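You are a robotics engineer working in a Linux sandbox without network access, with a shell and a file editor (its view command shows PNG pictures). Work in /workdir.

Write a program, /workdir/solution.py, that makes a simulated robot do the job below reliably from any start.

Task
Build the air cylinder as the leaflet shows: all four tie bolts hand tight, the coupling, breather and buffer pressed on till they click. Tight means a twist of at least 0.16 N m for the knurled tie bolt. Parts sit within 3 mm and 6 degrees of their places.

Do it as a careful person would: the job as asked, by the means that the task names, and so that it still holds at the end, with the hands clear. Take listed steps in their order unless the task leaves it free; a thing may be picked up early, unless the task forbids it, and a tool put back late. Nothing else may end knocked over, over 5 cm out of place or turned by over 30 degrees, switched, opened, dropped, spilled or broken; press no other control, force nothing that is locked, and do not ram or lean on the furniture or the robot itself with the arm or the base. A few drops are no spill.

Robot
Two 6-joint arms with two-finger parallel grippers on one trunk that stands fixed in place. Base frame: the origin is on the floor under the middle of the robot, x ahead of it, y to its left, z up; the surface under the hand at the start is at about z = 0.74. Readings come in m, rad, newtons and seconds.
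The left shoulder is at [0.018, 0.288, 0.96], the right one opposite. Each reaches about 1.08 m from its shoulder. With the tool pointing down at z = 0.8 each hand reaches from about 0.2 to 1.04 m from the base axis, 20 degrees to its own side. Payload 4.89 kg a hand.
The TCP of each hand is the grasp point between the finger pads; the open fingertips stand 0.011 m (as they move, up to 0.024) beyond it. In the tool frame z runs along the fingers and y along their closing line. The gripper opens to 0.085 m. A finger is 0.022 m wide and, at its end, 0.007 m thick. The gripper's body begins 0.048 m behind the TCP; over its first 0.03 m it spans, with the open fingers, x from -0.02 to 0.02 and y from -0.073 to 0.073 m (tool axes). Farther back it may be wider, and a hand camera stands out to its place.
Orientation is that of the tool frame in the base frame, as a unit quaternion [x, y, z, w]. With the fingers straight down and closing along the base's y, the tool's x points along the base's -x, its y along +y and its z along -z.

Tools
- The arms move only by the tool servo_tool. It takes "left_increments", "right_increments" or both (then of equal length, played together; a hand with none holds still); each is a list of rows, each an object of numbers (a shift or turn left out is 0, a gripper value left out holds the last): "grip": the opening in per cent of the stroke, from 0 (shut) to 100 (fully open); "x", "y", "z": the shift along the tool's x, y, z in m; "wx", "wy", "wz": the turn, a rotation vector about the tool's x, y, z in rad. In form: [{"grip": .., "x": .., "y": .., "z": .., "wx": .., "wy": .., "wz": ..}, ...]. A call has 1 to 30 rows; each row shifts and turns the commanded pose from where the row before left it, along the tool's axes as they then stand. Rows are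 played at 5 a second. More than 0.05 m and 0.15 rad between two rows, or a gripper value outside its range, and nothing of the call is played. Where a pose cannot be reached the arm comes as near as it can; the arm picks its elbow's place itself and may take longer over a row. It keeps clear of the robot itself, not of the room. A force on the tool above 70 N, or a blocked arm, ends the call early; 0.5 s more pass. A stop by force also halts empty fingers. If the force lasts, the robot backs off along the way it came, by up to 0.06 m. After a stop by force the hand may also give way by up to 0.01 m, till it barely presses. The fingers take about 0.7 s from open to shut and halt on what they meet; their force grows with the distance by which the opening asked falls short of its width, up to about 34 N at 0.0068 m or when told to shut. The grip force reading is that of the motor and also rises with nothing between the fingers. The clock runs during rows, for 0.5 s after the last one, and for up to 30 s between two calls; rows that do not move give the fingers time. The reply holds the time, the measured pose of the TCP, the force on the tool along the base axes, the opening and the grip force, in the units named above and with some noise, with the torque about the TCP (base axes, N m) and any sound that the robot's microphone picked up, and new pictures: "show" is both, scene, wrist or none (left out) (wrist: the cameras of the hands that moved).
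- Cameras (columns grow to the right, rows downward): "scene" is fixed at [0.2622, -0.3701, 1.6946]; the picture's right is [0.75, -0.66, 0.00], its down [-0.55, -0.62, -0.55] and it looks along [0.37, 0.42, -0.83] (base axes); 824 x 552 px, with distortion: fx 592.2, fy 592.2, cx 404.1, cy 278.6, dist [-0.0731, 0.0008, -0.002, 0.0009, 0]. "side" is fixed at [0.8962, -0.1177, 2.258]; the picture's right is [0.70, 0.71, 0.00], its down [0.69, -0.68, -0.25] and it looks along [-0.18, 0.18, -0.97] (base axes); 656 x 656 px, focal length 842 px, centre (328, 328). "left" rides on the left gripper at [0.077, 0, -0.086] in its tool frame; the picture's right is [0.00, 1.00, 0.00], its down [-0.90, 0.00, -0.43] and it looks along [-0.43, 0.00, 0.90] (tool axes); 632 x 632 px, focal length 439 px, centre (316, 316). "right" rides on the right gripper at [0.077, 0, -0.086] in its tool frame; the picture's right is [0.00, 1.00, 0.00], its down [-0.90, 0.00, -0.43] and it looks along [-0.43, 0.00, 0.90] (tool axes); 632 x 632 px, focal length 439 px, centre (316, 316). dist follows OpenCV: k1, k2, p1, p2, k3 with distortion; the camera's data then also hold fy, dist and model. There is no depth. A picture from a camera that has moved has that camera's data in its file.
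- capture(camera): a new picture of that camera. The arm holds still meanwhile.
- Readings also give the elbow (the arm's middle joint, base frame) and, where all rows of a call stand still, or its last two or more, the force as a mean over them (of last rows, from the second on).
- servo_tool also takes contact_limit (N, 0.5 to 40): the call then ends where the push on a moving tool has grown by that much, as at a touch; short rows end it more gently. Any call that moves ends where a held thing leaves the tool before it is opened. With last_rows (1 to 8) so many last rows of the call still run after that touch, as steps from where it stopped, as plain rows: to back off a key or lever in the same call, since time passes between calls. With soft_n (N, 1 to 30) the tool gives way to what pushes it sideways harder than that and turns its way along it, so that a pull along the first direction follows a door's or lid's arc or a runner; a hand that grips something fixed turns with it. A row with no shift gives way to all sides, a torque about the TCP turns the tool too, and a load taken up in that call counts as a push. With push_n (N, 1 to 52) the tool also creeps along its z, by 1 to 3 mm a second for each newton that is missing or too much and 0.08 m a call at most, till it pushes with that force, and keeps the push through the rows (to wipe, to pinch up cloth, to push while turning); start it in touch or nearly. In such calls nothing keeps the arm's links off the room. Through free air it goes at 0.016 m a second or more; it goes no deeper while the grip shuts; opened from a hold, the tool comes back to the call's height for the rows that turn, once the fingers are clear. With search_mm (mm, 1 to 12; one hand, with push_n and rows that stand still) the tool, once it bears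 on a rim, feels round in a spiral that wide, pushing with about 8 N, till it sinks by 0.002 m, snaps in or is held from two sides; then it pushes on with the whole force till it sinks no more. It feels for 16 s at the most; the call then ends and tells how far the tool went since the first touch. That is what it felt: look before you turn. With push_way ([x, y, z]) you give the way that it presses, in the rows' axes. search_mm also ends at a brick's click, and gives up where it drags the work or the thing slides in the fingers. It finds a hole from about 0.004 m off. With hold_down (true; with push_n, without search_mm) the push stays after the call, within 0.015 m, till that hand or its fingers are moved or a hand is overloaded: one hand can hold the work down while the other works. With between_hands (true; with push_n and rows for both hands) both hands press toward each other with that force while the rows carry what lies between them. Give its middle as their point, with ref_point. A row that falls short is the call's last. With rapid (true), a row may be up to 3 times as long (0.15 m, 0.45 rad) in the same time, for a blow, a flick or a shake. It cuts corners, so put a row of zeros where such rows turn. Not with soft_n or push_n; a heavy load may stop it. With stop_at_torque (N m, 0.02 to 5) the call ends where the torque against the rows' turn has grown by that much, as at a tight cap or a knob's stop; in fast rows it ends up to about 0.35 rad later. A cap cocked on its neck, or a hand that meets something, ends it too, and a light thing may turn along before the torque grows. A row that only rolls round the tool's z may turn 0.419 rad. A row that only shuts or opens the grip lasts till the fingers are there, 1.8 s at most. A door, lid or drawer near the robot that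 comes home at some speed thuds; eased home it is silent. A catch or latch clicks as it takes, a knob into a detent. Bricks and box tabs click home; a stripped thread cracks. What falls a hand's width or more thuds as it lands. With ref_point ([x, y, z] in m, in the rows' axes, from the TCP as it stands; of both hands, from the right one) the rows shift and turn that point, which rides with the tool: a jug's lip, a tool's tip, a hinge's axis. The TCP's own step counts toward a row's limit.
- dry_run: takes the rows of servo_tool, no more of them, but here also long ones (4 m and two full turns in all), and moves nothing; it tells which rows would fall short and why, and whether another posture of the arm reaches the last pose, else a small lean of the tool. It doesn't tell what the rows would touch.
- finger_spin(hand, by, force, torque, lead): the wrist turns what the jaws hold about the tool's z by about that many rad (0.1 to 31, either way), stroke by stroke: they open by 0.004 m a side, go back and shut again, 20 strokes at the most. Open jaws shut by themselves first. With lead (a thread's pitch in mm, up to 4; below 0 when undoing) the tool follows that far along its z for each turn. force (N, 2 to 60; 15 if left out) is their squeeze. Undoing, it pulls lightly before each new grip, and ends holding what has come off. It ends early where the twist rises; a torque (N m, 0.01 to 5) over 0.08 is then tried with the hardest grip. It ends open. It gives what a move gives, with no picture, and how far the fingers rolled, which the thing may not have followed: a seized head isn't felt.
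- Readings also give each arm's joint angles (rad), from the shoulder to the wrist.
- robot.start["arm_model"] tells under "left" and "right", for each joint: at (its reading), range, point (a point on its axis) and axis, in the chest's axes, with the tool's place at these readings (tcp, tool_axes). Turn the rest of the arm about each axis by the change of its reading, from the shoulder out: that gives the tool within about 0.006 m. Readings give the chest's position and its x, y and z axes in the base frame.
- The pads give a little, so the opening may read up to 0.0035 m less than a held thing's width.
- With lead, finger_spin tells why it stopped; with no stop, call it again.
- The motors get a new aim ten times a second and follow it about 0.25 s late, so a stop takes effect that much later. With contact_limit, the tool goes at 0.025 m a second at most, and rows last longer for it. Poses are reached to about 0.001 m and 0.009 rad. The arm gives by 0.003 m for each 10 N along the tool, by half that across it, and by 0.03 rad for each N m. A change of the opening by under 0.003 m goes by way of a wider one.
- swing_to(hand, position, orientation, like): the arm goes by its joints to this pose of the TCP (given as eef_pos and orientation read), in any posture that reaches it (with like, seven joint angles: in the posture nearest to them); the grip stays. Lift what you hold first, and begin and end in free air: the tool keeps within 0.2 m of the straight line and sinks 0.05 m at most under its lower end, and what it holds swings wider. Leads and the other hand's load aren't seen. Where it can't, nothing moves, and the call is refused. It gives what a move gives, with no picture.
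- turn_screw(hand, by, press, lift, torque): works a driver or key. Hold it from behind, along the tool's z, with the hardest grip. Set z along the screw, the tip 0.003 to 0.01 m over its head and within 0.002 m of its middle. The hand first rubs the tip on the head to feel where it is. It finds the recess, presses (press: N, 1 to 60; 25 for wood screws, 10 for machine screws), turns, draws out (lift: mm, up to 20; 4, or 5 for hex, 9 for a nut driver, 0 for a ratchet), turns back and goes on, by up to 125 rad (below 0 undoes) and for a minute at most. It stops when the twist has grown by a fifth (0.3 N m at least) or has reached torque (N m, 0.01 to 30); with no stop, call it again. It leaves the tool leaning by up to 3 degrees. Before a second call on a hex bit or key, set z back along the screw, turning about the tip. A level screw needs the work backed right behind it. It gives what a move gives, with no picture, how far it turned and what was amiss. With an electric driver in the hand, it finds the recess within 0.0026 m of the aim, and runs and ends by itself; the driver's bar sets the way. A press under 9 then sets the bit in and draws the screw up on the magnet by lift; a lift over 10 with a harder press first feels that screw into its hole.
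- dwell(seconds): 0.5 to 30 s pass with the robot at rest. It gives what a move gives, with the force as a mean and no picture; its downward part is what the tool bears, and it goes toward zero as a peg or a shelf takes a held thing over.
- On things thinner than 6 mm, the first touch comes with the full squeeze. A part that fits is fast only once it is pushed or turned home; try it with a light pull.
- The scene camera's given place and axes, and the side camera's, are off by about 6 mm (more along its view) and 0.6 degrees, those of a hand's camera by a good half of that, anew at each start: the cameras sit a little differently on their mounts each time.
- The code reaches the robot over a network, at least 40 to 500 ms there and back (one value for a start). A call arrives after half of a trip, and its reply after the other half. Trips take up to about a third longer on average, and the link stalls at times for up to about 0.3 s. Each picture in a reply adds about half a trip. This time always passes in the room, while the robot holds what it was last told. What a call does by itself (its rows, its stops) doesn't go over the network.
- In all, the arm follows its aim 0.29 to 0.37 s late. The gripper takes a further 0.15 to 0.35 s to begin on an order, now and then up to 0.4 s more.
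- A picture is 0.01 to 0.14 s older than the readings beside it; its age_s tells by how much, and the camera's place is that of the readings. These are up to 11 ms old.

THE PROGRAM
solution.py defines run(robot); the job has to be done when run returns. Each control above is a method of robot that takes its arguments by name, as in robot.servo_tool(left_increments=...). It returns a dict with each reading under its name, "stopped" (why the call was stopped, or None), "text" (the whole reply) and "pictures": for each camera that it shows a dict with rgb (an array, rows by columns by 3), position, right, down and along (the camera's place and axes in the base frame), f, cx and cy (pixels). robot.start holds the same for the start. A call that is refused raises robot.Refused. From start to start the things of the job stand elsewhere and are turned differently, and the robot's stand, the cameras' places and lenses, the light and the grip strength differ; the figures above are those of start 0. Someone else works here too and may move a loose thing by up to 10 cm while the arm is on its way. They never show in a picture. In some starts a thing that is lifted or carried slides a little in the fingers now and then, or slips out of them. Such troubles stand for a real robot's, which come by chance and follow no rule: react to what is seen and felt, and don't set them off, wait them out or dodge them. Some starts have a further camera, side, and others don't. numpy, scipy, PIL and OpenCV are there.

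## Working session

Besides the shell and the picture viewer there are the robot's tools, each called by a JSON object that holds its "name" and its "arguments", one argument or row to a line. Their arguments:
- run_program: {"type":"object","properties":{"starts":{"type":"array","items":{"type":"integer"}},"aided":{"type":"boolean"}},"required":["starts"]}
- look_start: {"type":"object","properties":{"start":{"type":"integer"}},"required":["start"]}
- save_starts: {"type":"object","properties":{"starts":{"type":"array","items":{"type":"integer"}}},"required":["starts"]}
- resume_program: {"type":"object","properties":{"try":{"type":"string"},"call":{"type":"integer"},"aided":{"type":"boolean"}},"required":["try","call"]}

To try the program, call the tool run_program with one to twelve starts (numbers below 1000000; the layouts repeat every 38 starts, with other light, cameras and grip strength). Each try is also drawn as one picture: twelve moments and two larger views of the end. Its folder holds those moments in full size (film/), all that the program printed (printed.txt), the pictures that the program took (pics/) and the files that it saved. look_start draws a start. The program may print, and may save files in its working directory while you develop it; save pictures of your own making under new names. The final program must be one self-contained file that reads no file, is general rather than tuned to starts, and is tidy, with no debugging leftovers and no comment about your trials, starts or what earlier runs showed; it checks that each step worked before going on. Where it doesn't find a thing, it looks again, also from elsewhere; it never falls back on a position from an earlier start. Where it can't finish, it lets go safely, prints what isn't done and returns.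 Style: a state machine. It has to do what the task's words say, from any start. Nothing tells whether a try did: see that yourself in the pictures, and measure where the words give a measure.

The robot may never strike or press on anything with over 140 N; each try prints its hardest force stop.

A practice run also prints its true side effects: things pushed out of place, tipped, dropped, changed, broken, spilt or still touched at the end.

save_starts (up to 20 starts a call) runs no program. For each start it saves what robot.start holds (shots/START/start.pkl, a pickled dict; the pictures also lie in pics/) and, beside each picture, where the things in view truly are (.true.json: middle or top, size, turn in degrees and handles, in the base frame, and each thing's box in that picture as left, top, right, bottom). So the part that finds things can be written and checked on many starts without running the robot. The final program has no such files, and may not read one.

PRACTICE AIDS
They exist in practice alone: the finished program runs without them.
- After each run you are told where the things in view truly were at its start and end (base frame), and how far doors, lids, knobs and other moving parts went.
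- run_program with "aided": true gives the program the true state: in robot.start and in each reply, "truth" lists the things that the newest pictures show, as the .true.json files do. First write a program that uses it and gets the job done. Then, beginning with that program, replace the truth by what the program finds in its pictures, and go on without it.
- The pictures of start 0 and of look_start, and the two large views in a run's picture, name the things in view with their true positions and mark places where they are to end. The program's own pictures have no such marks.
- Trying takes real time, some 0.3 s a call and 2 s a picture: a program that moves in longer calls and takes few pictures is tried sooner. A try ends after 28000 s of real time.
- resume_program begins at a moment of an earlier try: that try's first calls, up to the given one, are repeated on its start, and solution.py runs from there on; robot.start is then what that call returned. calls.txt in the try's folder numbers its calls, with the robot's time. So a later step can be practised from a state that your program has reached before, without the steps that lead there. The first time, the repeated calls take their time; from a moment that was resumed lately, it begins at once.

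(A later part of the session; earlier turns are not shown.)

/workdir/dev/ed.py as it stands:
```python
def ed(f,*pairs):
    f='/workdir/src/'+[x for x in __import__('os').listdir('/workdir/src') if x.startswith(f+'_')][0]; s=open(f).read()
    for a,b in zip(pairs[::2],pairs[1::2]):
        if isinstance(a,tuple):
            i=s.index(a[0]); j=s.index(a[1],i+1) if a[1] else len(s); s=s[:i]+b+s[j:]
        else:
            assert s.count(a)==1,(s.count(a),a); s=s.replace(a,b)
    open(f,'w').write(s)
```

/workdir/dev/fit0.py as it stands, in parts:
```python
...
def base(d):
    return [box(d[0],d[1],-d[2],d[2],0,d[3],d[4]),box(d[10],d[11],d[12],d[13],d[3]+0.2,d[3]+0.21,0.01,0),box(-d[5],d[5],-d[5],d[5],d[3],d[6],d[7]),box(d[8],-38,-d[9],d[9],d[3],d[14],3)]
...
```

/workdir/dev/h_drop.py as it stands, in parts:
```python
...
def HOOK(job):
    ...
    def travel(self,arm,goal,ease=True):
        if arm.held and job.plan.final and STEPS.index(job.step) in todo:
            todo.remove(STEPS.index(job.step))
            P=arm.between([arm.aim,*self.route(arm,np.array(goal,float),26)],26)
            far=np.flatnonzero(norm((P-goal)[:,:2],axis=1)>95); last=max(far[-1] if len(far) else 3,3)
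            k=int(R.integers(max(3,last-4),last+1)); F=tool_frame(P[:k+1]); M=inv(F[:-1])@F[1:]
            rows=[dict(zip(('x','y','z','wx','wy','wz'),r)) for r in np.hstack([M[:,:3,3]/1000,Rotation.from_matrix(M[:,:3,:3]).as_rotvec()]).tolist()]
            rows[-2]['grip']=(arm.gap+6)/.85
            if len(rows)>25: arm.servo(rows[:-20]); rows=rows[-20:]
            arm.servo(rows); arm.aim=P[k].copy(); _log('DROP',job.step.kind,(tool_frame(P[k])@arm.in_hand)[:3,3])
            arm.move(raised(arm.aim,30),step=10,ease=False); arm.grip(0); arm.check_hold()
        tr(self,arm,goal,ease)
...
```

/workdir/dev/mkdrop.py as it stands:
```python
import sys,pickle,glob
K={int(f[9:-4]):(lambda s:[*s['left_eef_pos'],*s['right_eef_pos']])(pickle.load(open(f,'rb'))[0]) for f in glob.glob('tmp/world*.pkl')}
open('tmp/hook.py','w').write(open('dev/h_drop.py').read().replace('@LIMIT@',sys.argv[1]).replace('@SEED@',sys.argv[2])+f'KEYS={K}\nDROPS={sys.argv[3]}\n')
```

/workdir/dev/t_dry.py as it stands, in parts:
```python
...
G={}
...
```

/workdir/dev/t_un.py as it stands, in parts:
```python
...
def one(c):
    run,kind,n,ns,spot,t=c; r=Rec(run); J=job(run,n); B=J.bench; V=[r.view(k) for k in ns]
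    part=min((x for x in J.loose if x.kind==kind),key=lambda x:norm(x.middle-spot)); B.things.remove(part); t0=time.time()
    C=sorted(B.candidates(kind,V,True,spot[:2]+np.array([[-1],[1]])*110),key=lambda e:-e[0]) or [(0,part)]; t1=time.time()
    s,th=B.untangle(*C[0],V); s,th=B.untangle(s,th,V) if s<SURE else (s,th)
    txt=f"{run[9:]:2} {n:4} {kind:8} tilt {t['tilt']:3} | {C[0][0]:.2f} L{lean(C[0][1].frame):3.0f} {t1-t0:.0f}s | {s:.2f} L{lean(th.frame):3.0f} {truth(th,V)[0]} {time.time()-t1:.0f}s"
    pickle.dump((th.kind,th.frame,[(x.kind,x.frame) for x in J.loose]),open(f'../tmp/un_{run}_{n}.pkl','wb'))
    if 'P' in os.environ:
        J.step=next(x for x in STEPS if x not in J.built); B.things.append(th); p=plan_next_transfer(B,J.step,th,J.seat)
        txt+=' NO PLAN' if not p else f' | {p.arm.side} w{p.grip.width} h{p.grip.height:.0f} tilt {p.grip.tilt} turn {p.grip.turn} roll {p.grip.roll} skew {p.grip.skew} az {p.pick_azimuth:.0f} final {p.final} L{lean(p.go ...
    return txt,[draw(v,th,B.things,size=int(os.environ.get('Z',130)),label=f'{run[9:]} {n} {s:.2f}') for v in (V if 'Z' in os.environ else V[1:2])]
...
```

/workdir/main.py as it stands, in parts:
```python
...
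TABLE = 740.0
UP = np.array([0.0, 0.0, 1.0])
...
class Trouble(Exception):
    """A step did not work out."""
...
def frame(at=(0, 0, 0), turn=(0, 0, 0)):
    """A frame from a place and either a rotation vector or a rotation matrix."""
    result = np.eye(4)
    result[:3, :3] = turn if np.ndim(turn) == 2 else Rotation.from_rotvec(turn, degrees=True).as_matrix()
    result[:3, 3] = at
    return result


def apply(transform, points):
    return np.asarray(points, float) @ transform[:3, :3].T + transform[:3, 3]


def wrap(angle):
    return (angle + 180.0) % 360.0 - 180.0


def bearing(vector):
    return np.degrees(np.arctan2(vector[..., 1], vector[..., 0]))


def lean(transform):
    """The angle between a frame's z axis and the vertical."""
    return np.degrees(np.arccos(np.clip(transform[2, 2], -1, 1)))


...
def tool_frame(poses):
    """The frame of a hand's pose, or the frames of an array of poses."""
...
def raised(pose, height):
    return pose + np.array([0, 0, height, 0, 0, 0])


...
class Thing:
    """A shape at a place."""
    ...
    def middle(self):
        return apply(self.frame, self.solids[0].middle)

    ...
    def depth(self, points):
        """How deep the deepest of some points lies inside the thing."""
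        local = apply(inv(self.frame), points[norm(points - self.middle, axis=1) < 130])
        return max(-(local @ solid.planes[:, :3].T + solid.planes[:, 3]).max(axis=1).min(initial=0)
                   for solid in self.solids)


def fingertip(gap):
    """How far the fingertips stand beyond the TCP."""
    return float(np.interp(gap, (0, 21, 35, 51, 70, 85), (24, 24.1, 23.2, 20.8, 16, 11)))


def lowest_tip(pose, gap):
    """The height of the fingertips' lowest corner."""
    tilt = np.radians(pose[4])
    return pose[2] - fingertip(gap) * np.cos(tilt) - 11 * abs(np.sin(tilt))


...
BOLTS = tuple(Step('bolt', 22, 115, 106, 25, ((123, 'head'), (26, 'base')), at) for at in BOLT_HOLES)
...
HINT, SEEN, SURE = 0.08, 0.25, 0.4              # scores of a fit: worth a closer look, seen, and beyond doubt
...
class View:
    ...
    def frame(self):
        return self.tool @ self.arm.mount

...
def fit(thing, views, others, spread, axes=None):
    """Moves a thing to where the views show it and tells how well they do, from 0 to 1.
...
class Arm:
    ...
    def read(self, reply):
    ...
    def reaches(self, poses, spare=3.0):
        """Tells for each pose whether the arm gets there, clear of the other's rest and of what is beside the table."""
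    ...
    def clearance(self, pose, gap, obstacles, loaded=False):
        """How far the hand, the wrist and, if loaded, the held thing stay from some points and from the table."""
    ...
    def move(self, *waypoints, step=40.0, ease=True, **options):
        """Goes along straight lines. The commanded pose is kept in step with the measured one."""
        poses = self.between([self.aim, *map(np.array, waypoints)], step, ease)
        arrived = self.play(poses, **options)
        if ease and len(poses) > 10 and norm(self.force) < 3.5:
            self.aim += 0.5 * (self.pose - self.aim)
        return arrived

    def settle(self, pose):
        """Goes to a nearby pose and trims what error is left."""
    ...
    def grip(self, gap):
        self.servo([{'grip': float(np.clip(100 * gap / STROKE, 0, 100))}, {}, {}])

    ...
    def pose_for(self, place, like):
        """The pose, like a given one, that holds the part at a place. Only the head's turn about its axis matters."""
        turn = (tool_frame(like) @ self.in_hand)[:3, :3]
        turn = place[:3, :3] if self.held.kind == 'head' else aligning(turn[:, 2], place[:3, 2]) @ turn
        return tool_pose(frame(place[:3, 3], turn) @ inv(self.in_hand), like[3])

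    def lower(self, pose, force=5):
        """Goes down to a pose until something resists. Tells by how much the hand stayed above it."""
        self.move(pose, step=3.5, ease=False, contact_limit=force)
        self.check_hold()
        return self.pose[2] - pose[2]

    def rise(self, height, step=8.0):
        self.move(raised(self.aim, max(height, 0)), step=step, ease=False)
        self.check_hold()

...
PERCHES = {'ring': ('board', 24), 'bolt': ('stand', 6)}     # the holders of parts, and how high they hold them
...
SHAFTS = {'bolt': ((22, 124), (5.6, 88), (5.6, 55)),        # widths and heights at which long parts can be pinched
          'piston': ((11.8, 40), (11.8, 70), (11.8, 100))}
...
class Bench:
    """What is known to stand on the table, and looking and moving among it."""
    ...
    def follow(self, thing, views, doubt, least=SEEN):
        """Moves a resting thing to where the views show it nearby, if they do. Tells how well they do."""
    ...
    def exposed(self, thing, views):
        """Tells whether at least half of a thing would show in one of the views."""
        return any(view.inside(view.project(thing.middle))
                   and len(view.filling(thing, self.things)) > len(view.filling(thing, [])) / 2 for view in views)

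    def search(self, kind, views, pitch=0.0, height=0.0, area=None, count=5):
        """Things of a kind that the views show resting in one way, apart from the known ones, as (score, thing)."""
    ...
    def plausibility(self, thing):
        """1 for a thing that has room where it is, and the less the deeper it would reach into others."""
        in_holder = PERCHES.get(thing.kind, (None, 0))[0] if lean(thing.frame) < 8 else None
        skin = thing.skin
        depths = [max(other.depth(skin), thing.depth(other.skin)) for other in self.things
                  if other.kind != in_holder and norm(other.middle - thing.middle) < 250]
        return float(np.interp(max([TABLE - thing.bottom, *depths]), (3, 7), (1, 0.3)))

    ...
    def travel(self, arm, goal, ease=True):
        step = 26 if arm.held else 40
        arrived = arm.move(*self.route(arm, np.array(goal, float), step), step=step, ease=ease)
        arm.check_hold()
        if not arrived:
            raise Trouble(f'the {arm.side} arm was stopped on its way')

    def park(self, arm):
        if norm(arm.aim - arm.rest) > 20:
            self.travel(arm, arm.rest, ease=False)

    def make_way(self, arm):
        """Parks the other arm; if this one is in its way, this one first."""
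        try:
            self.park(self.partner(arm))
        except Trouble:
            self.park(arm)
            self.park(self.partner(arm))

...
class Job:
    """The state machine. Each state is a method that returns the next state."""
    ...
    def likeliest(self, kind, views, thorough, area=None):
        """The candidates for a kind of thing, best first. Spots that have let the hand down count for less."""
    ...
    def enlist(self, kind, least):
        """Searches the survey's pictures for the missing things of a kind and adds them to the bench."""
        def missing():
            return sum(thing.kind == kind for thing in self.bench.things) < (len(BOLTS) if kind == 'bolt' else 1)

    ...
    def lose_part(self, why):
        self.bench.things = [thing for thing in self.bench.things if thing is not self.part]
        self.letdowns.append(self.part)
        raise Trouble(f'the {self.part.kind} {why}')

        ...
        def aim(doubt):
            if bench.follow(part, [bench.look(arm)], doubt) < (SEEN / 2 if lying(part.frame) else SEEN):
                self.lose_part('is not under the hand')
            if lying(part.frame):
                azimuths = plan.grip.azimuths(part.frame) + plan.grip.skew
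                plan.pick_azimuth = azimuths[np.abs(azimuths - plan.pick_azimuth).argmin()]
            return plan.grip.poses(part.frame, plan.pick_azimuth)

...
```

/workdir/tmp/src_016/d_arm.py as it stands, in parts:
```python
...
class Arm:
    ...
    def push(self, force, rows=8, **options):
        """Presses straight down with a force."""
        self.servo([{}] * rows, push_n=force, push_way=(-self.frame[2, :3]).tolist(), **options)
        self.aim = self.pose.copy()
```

```bash
cd /workdir/dev && cp -r ../src ../tmp/src_022 && cat > e_tmp.py <<'EOF'
from ed import ed
ed('c',"for view in views] + [[0]]).mean()","for view in views] + [[0.4]]).mean()")
ed('e',
"        return [(score, thing) for score, thing in found if score < SEEN or self.exposed(thing, views)]",
"""        return [(score, thing) for score, thing in found
                if self.exposed(thing if score > SEEN else Thing(kind, thing.frame, thing.solids[:1]), views)]""",
'''the lowest that stays over the table."""''','''the lowest that keeps off the edges."""''',
("            over_table = ((path","            return arm.lengths"),
'''            margins = np.minimum(path[:, :2] - self.area[0], self.area[1] - path[:, :2]).min(axis=1)
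            drops = path[:, 2] - path[0, 2] + np.interp(margins, (30, 70, 220), (600, 200, 70))
''',
"    merits -= 0.04 * norm(spots - part.middle[:2], axis=1)\n",
"    merits -= 0.04 * norm(spots - part.middle[:2], axis=1) + 0.2 * (bench.area[0, 0] + 200 - spots[:, 0]).clip(0)\n",
"def plan_turning(",
'''def plan_push(bench, part):
    """Plans to push a part toward more room with the shut fingertips: the arm, and its first and last pose."""
    skin, level = part.skin, part.bottom + 1.5
    obstacles = bench.obstacles(part)
    obstacles = obstacles[obstacles[:, 2] > level - 0.3]
    tree, centre = cKDTree(obstacles), (skin.min(axis=0) + skin.max(axis=0)) / 2

    def room(shift):
        return tree.query(skin + shift, distance_upper_bound=40)[0].min(initial=40)

    def clear(arm, pose, points):
        return all(arm.clearance(raised(pose, up), 0, points).min() > 1.2 for up in (0, 12, 30, 55))

    shifts = [shift for shift in Rotation.from_rotvec(np.outer(range(0, 360, 15), UP), degrees=True).apply((45, 0, 0))
              if min(room(share * shift) for share in (0.2, 0.4, 0.7, 1)) > min(room(0), 4)]
    shifts.sort(key=lambda shift: 0.4 * abs(centre[0] + shift[0] - 820) - room(shift))
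    spots = [centre + along * part.frame[:3, 2] for along in ((0, 30, -30, -50) if part.kind in SHAFTS else [0])]
    for shift, tilt, turn, spot, arm in itertools.product(shifts, (0, 20, 35, 50), (0, 180, 90, -90), spots, bench.arms):
        pose = np.array([0, 0, 0, wrap(bearing(shift) + turn), tilt, 0])
        pose[:3] = spot - apply(tool_frame(pose), (11 * np.sign(tilt), 0, fingertip(0)))
        pose, way = raised(pose, level - lowest_tip(pose, 0)), np.r_[shift, 0, 0, 0]
        starts = (pose - share * way for share in np.arange(0.15, 2, 0.04) if arm.reaches(pose))
        start = next((start for start in starts if clear(arm, start + 0.03 * way, skin)), None)
        if start is not None:
            poses = np.linspace(start, start + way, 4)
            if arm.reaches(np.vstack([poses, raised(poses, 65)])).all() and all(clear(arm, p, obstacles) for p in poses):
                return arm, poses[0], poses[-1]
    return None


def plan_turning(''')
ed('f',
("        if fit(self.base, views, bench.things, (2, 2, 0, 0, 0, 1)) < SURE:","        for thing in self.built.values():\n            thing.frame"),
'''        score = fit(self.base, views, bench.things, (2, 2, 0, 0, 0, 1))
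        if score < SURE:
            everything, bench.things = bench.things, self.loose
            rivals = [(merit - 0.05, rival.frame) for merit, rival in bench.search('base', views, count=3)]
            bench.things = everything
            score, self.base.frame = max([(score, self.base.frame), *rivals], key=lambda entry: entry[0])
        if score < 0.8 * SEEN:
            self.base.frame = before
            raise Trouble('the base is not in sight')
''',
("        def missing():","    def lose_part"),
'''        def known():
            return [thing for thing in self.bench.things if thing.kind == kind]

        count = len(BOLTS) if kind == 'bolt' else 1
        for score, thing in self.likeliest(kind, self.views, any(self.setbacks.values())) if len(known()) < count else ():
            if score > least and len(known()) < count and all(norm(thing.middle - twin.middle) > 18 for twin in known()):
                self.bench.things.append(thing)
                least = SEEN

''',
'''            self.lose_part('cannot be gripped where it is')
''','''            return self.push
''',
'''    def grasp(self):''',
'''    def push(self):
        """Pushes a part that the fingers can't get round into the open."""
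        bench, part = self.bench, self.part
        plan = self.certain and plan_push(bench, part)
        if not plan:
            self.lose_part('cannot be gripped where it is')
        arm, start, end = plan
        bench.make_way(arm)
        arm.grip(0)
        bench.travel(arm, raised(start, 55))
        if arm.lower(start, 3) < 3:
            arm.move(arm.aim + end - start, step=3, ease=False, contact_limit=5)
            part.frame = frame((arm.aim - start)[:3] * (1, 1, 0)) @ part.frame
            arm.move(arm.aim + (start - end) / 15, step=3, ease=False)
        arm.rise(55)
        bench.park(arm)
        self.setbacks[self.step] += 1
        return self.choose

    def grasp(self):''',
"        self.tight = self.pressed = False","        self.tight = self.pressed = self.certain = False",
'''        unchanged = bench.follow(self.part, views, 2) > 0.9 * SURE and norm(self.part.middle - spot) < 4
        if not unchanged or''','''        self.certain = bench.follow(self.part, views, 2) > 0.9 * SURE and norm(self.part.middle - spot) < 4
        if not self.certain or''',
"            self.part = part\n            bench.things.append(part)","            self.part, self.certain = part, score > 0.9 * SURE\n            bench.things.append(part)",
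'''        self.setbacks[self.step] += 1
        if unpressed and''','''        self.setbacks[self.step] += 1
        self.certain = False
        if unpressed and''')
EOF
python e_tmp.py; cat ../src/*.py > ../main.py
python - <<'EOF'
s=open('t_un.py').read()
s=s.replace("txt+=' NO PLAN' if not p","t1=time.time(); q=plan_push(B,th); txt+=f' push {q and (q[0].side,q[1],(q[2]-q[1])[:2])} {time.time()-t1:.0f}s'\n        txt+=' NO PLAN' if not p")
open('t_un.py','w').write(s)
EOF
grep -h 'INSPECT bolt' ../runs/022_start16/log.txt | sed -n 2,3p; P=1 timeout 570 python t_un.py 022 7:564 16:$(grep -h 'INSPECT bolt' ../runs/022_start16/log.txt | sed -n '2s/.*#\([0-9]*\).*/\1/p'); sed -n 1,200p t_dry.py | cut -c1-220
```

```text
INSPECT bolt #451 t=1102
INSPECT bolt #492 t=1242
16  451 bolt     tilt  86 | 0.19 L 84 3s | 0.46 L 86 [4.4 0.4 4.8] 34s push ('left', array([1000.7,   28.2,  767.5,  -45. ,   35. ,    0. ]), array([-31.8,  31.8])) 5s NO PLAN
7   564 bush     tilt  73 | 0.74 L 74 10s | 0.74 L 74 [-1.4  1.5  1.5] 9s push None 4s NO PLAN
# kinematic dry run of the state machine with ideal perception
from ds import *
import copy,traceback
def world(s):
    f=f'tmp/world{s}.pkl'
    if not os.path.exists(f):
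        A,V,W,T=load(s,False); W=[(w.kind,w.frame) for w in W if w.kind!='leaflet']
        if ('leaflet',0) in T:
            t=T['leaflet',0]; W.append(('leaflet',frame([*np.array(t['centre'][:2])*1000,740],(0,0,t['yaw']+90))@frame((-96.5,0,0))))
        st=A['left'].robot.start
        for p in st['pictures'].values(): p['rgb']=None
        pickle.dump((st,W),open(f,'wb'))
    return pickle.load(open(f,'rb'))
G={}
def play(self,poses,**k):
    B=G['B']; G['rows']+=len(poses)-1
    if not self.reaches(poses[3:],spare=-1).all(): 
        i=self.reaches(poses,spare=-1).argmin(); (w,b,f),pan,roll=self.posture(poses[i]); G['notes'].append(f"REACH:{G['state']} {i}/{len(poses)} {poses[i].round()} r{norm(f-self.shoulder):.0f} roll{roll:.0f} y{f[1]:.0f}
    if G['travel']:
        ob=B.obstacles(self.held,B.partner(self))
        c=np.array([self.clearance(p,self.gap,ob,self.held) for p in poses]); lim=min(8,c[0].min()-1,c[-1].min()-1)
        if c.min()<min(lim,5) or c.min()<0 and not self.held: G['notes'].append(f"CLOSE:{G['state']}:{c.min(0).round()}@{c.min(1).argmin()}/{len(c)}")
        if self.held and G.get('verbose'): print(self.held.kind,[round((tool_frame(p)@self.in_hand)[2,3]-TABLE) for p in poses])
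    self.aim=poses[-1].copy(); self.pose=self.aim.copy(); self.frame=tool_frame(self.aim); return not('stop_at_torque' in k and k['stop_at_torque']>0.2)
Arm.play=play
def grip(self,gap): self.gap=G['J'].plan.grip.width if gap==0 and G['state']=='grasp' else min(gap,85)
Arm.grip=grip
def ptc(self): self.clicked=True
Arm.push_to_click=ptc
_tr=Bench.travel
def travel(self,*a,**k):
    G['travel']=1
    try: _tr(self,*a,**k)
    finally: G['travel']=0
Bench.travel=travel
Bench.look=lambda s,a:1; Bench.gone=lambda *a:False; Bench.follow=lambda *a,**k:1
def fit(*a,**k): return 1
def fit_either(*a,**k): return 1
def turn_to_vent(*a): pass
def turn_to_socket(*a): pass
import ds; ds.fit=fit; ds.fit_either=fit_either; ds.turn_to_vent=turn_to_vent; ds.turn_to_socket=turn_to_socket
Job.locate_base=lambda *a:0; Job.measure_hold=lambda s,v:s.arm.check_hold()
def enlist(s,*a,**k): s.bench.things.append(s.part); return [s.part]
Job.enlist=enlist
def make(s):
    st,W=world(s); J=Job(types.SimpleNamespace(start=st,Refused=KeyError)); B=J.bench
    B.things=[Thing(*w) for w in W]; J.base=[t for t in B.things if t.kind=='base'][0]
    B.area[:,1]=J.base.foot[1]+np.array([-620,620]); B.area[0,0]=J.base.foot[0]-229
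    for a,e in zip(B.arms,B.area[::-1,1]): a.side_room=max(a.side_room,abs(e)+35)
    G.update(J=J,B=B,rows=0,notes=[],travel=0,state=''); return J
def go(J,until):
    state=J.choose; out=[]
    while state and not until():
        G['state']=state.__name__
        if state.__name__=='run_down':
            for b in BOLTS: J.turn_bolt(b,100,0.1,False)
            J.tight=True; state=J.choose; continue
        try: state=state()
        except Trouble as e: out.append(f"FAIL {G['state']} {e}"); break
        if G['state']=='approach' and J.plan: p=J.plan; out.append(f"{J.step.kind[:4]}:{p.arm.side[0]}{p.grip.tilt}{'' if p.grip.turn is None else 't%d'%p.grip.turn}"+('' if p.final else f'R{lean(p.goal):.0f}'))
    return out
def whole(s):
    t0=time.time(); J=make(s); out=go(J,lambda:False); return f"{s} {' '.join(out)} rows {G['rows']} {G['notes']} {time.time()-t0:.0f}s"
def scene(seed,kinds=None):
    R=np.random.default_rng(seed); s=STARTS[seed%12]; J=make(s); B=J.bench
    kinds=kinds or ['coupling','bolt','bolt','bolt','breather','spring','tube','bush','buffer','piston','barrel']
    kind=kinds[R.integers(len(kinds))]; pitch=FALLEN.get(kind,180); kind=kind.rstrip('!'); idx=R.choice([i for i,st in enumerate(STEPS) if st.kind==kind])
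    for i,st in enumerate(STEPS[:idx+1]):
        J.step=st; p=min([t for t in J.loose if t.kind==st.kind],key=lambda t:norm(t.foot-J.base.foot))
        if i<idx: p.frame=J.seat; J.built[st]=p
    J.tight=True; home=p.foot.copy()
    while True:
        t=R.random(); spot=(home*t+J.base.foot*(1-t))[:2]+R.normal(0,40,2); h=R.uniform(-180,180)
        p.frame=frame((*spot,0))@resting(kind,pitch,h)
        if p.corners[:,0].min()>B.area[0,0] and all(o.depth(p.skin)<=0 and p.depth(o.skin)<=0 for o in B.things if o is not p): break
    gap=cKDTree(B.obstacles(p)).query(p.skin)[0].min()
    return J,STEPS[idx],f"{seed} s{s} {kind} at {spot.round()} h{h:.0f} gap {gap:.0f}"
def fallen(seed):
    t0=time.time(); J,st,label=scene(seed,sys.argv[4:]); out=go(J,lambda:st in J.built)
    return st in J.built,f"{label} {' '.join(out)} {G['notes']} {time.time()-t0:.0f}s"
if __name__=='__main__':
    from multiprocessing import Pool
    if sys.argv[1]=='one': G['verbose']=1; print(whole(int(sys.argv[2])))
    if sys.argv[1]=='whole':
        for r in Pool(2).imap(whole,STARTS): print(r,flush=True)
    if sys.argv[1]=='fallen':
        n=0;ok=0
        for good,r in Pool(2).imap(fallen,range(int(sys.argv[2]),int(sys.argv[3]))):
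            n+=1; ok+=good
            if not good or '[]' not in r or os.environ.get('V'): print(r,flush=True)
        print(ok,'of',n)
```

```bash
cd /workdir/dev && cat > e_tmp.py <<'EOF'
from ed import ed
ed('e',
("def plan_push(","def plan_turning("),
'''def plan_push(bench, part):
    """Plans to push a part toward more room with the shut fingertips: the arm, and its first and last pose."""
    skin, obstacles = part.skin, bench.obstacles(part)
    tree, centre = cKDTree(obstacles[obstacles[:, 2] > part.bottom + 1]), (skin.min(axis=0) + skin.max(axis=0)) / 2

    def room(shift):
        return tree.query(skin + shift, distance_upper_bound=40)[0].min(initial=40)

    def slides(shift):
        return all(bench.plausibility(part, share * shift) > 0.95 for share in (0.2, 0.4, 0.7, 1))

    def clear(arm, pose, points):
        points = points[points[:, 2] > lowest_tip(pose, 0) - 0.5]
        return all(arm.clearance(raised(pose, up), 0, points).min() > 1.2 for up in (0, 12, 30, 55))

    shifts = Rotation.from_rotvec(np.outer(range(0, 360, 15), UP), degrees=True).apply((45, 0, 0))
    shifts = sorted(filter(slides, shifts), key=lambda shift: 0.4 * abs(centre[0] + shift[0] - 820) - room(shift))
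    spots = [centre + along * part.frame[:3, 2] for along in ((0, 30, -30, -50) if part.kind in SHAFTS else [0])]
    levels = part.bottom + 1.5, max(part.top - 6, part.bottom + 2)
    for shift, level, tilt, turn, spot, arm in itertools.product(
            shifts, levels, (0, 20, 35, 50), (0, 180, 90, -90, 45, -45, 135, -135), spots, bench.arms):
        pose = np.array([0, 0, 0, wrap(bearing(shift) + turn), tilt, 0])
        pose[:3] = spot - apply(tool_frame(pose), (11 * np.sign(tilt), 0, fingertip(0)))
        pose, way = raised(pose, level - lowest_tip(pose, 0)), np.r_[shift, 0, 0, 0]
        starts = pose - np.outer(np.arange(0.15, 1.3, 0.04), way) if arm.reaches(pose) else ()
        for start in itertools.islice((start for start in starts if clear(arm, start + 0.03 * way, skin)), 1):
            poses = np.linspace(start, start + way, 4)
            reached = arm.reaches(np.vstack([poses, raised(poses, 65)])).all()
            if reached and all(clear(arm, each, obstacles) for each in poses):
                return arm, poses[0], poses[-1]
    return None


''',
("    def plausibility(","    def untangle"),
'''    def plausibility(self, thing, shift=(0, 0, 0)):
        """1 for a thing that has room at its place or beside it, and the less the deeper it reaches into others."""
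        holder = PERCHES.get(thing.kind, (None, 0))[0] if lean(thing.frame) < 8 else None
        moved = Thing(thing.kind, frame(shift) @ thing.frame)
        depths = [max(other.depth(moved.skin), moved.depth(other.skin)) for other in self.things
                  if other is not thing and other.kind != holder and norm(other.middle - thing.middle) < 400]
        return float(np.interp(max([TABLE - thing.bottom, *depths]), (3, 7), (1, 0.3)))

''')
EOF
python e_tmp.py; cat ../src/*.py > ../main.py
python - <<'EOF'
s=open('t_dry.py').read()
s=s.replace("""def enlist(s,*a,**k): s.bench.things.append(s.part); return [s.part]
Job.enlist=enlist""","Job.likeliest=lambda s,*a:[]; Bench.untangle=lambda b,sc,t,v:(1,t)")
s=s.replace("        if G['state']=='approach' and J.plan:","        if G['state']=='push': out.append('PUSH')\n        if G['state']=='approach' and state==J.grasp:")
s=s.replace("if not good or '[]' not in r","if not good or 'PUSH' in r or '[]' not in r")
open('t_dry.py','w').write(s)
EOF
P=1 timeout 100 python t_un.py 022 7:564; cd ..; timeout 470 python dev/t_dry.py fallen 0 140
```

```text
7   564 bush     tilt  73 | 0.74 L 74 5s | 0.74 L 74 [-1.4  1.5  1.5] 4s push ('left', array([ 745.7, -213.2,  785.4,    0. ,   20. ,    0. ]), array([ 0., 45.])) 1s NO PLAN
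11 s27 bolt at [893. -75.] h145 gap 14 PUSH bolt:l0t0R86 bolt:l30 [] 10s
21 s19 bolt at [ 837. -353.] h-86 gap 5 PUSH bolt:r-15t0R86 bolt:l30 [] 9s
27 s3 coupling at [ 944. -248.] h130 gap 21 PUSH coup:r0t0R93 coup:r-60R0 coup:r0 ['CLOSE:push:[ 1. 67.]@12/16'] 7s
37 s1 bolt at [ 925. -309.] h77 gap 8 PUSH bolt:r42t0R86 bolt:l30 [] 9s
44 s16 bush at [ 877. -332.] h64 gap 23 bush:r45R0 bush:r0 ['CLOSE:set_down:[1. 8.]@2/32'] 3s
84 s0 bush at [888.  -5.] h122 gap 10 PUSH bush:l15t90R72 bush:l30R0 bush:l0 [] 9s
110 s2 tube at [926. -43.] h-94 gap 2 PUSH tube:r45R0 tube:l15 [] 9s
130 s24 bush at [812.  12.] h77 gap 6 bush:r15t90R72 FAIL inspect the right arm has no clear way ['REACH:set_down 4/18 [ 777. -304.  816.   18.   15.    7.] r564 roll24 y-474', 'REACH:set_down 0/15 [ 778. -307.  815.   15.   14.   19.] r575 roll26 y-513', 'REACH:set_down 0/8 [ 778. -307.  766.   15.   14.   19.] r572 roll26 y-513'] 3s
139 of 140
```

```bash
cd /workdir/dev && cat > e_tmp.py <<'EOF'
from ed import ed
ed('e',
"corners[1:3, 3:5] = (arm.aim[3], 0), (goal[3], 0)","corners[1:3, 3:] = (arm.aim[3], 0, 0), (goal[3], 0, 0)",
"""                beyond = ~arm.reaches(poses, spare=1)
""","""                beyond = ~arm.reaches(poses, spare=1)
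                beyond[:4] &= arm.reaches(arm.aim, spare=-1)
""")
ed('f',"""        pose = arm.pose_for(plan.goal, like)
        arm.settle(raised(pose, 48))""","""        pose = like if plan.grip.turn else arm.pose_for(plan.goal, like)
        arm.settle(raised(pose, 48))""")
EOF
python e_tmp.py; cd ..; cat src/*.py > main.py; python dev/t_dry.py fallen 128 132;  timeout 400 python dev/t_dry.py whole | grep -v built | cut -c1-4,120-; sed -i 's/R.integers(max(3,last-4),last+1)/R.integers(3,last+1)/' dev/h_drop.py; python dev/mkdrop.py 2800 23 '{0:[8,9,11],1:[3,8,10],2:[9,11],3:[8,9,10],7:[8,10,11],9:[8,11],10:[9,10],13:[8,10],16:[8,9,11],19:[9,10],24:[8,10],27:[0,5,8,9,11]}' && HOOK=tmp/hook.py ./mk
```

```text
4 of 4
0 cos 2367 [] 23s
1 coows 2388 [] 26s
2 coows 2459 [] 30s
3 co rows 2442 [] 30s
7 cos 2358 [] 21s
9 corea:r0 buff:r10 rows 2596 [] 36s
10 cl0 rows 2368 [] 27s
13 crows 2478 ['REACH:inspect 0/11 [ 680. -367. 1027.    0.   -0.   -0.] r594 roll8 y-486'] 24s
16 cws 2353 [] 24s
19 c rows 2426 ['CLOSE:approach:[ 1. 57.]@12/21', 'CLOSE:carry:[-1. 12.]@3/33'] 32s
24 c rows 2486 [] 24s
27 c rows 2433 [] 31s
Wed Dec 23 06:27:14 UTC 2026
```

```bash
cd /workdir; ls; wc -l src/*.py; head -c 600 tmp/hook.py
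```

```text
__pycache__
dev
lg
lq
main.py
mk
pics
runs
shots
solution.py
src
start0
tmp
  100 src/a_geometry.py
  215 src/b_models.py
  392 src/c_vision.py
  192 src/d_arm.py
  502 src/e_bench.py
  495 src/f_job.py
 1896 total

PLANS=[[0,1,4,8,13],[2,5,7,10,12],[0,3,6,11,13],[4,7,9,12,13]]
def HOOK(job):
    global PATIENCE,LIMIT
    PATIENCE=9; LIMIT=2800
    key=round(job.robot.start['left_eef_pos'][0]*1e4)+round(job.robot.start['right_eef_pos'][1]*1e4)*7
    near=min(KEYS,key=lambda k:norm(np.array(KEYS[k])-[*job.robot.start['left_eef_pos'],*job.robot.start['right_eef_pos']]))
    todo=set(DROPS.get(near,[])); R=np.random.default_rng(abs(key)+23); _log('hook',near,todo)
    job.tight=True
    tr=Bench.travel
    def travel(self,arm,goal,ease=True):
        if arm.held and job.plan.final and STEPS.index(job.step) 
```

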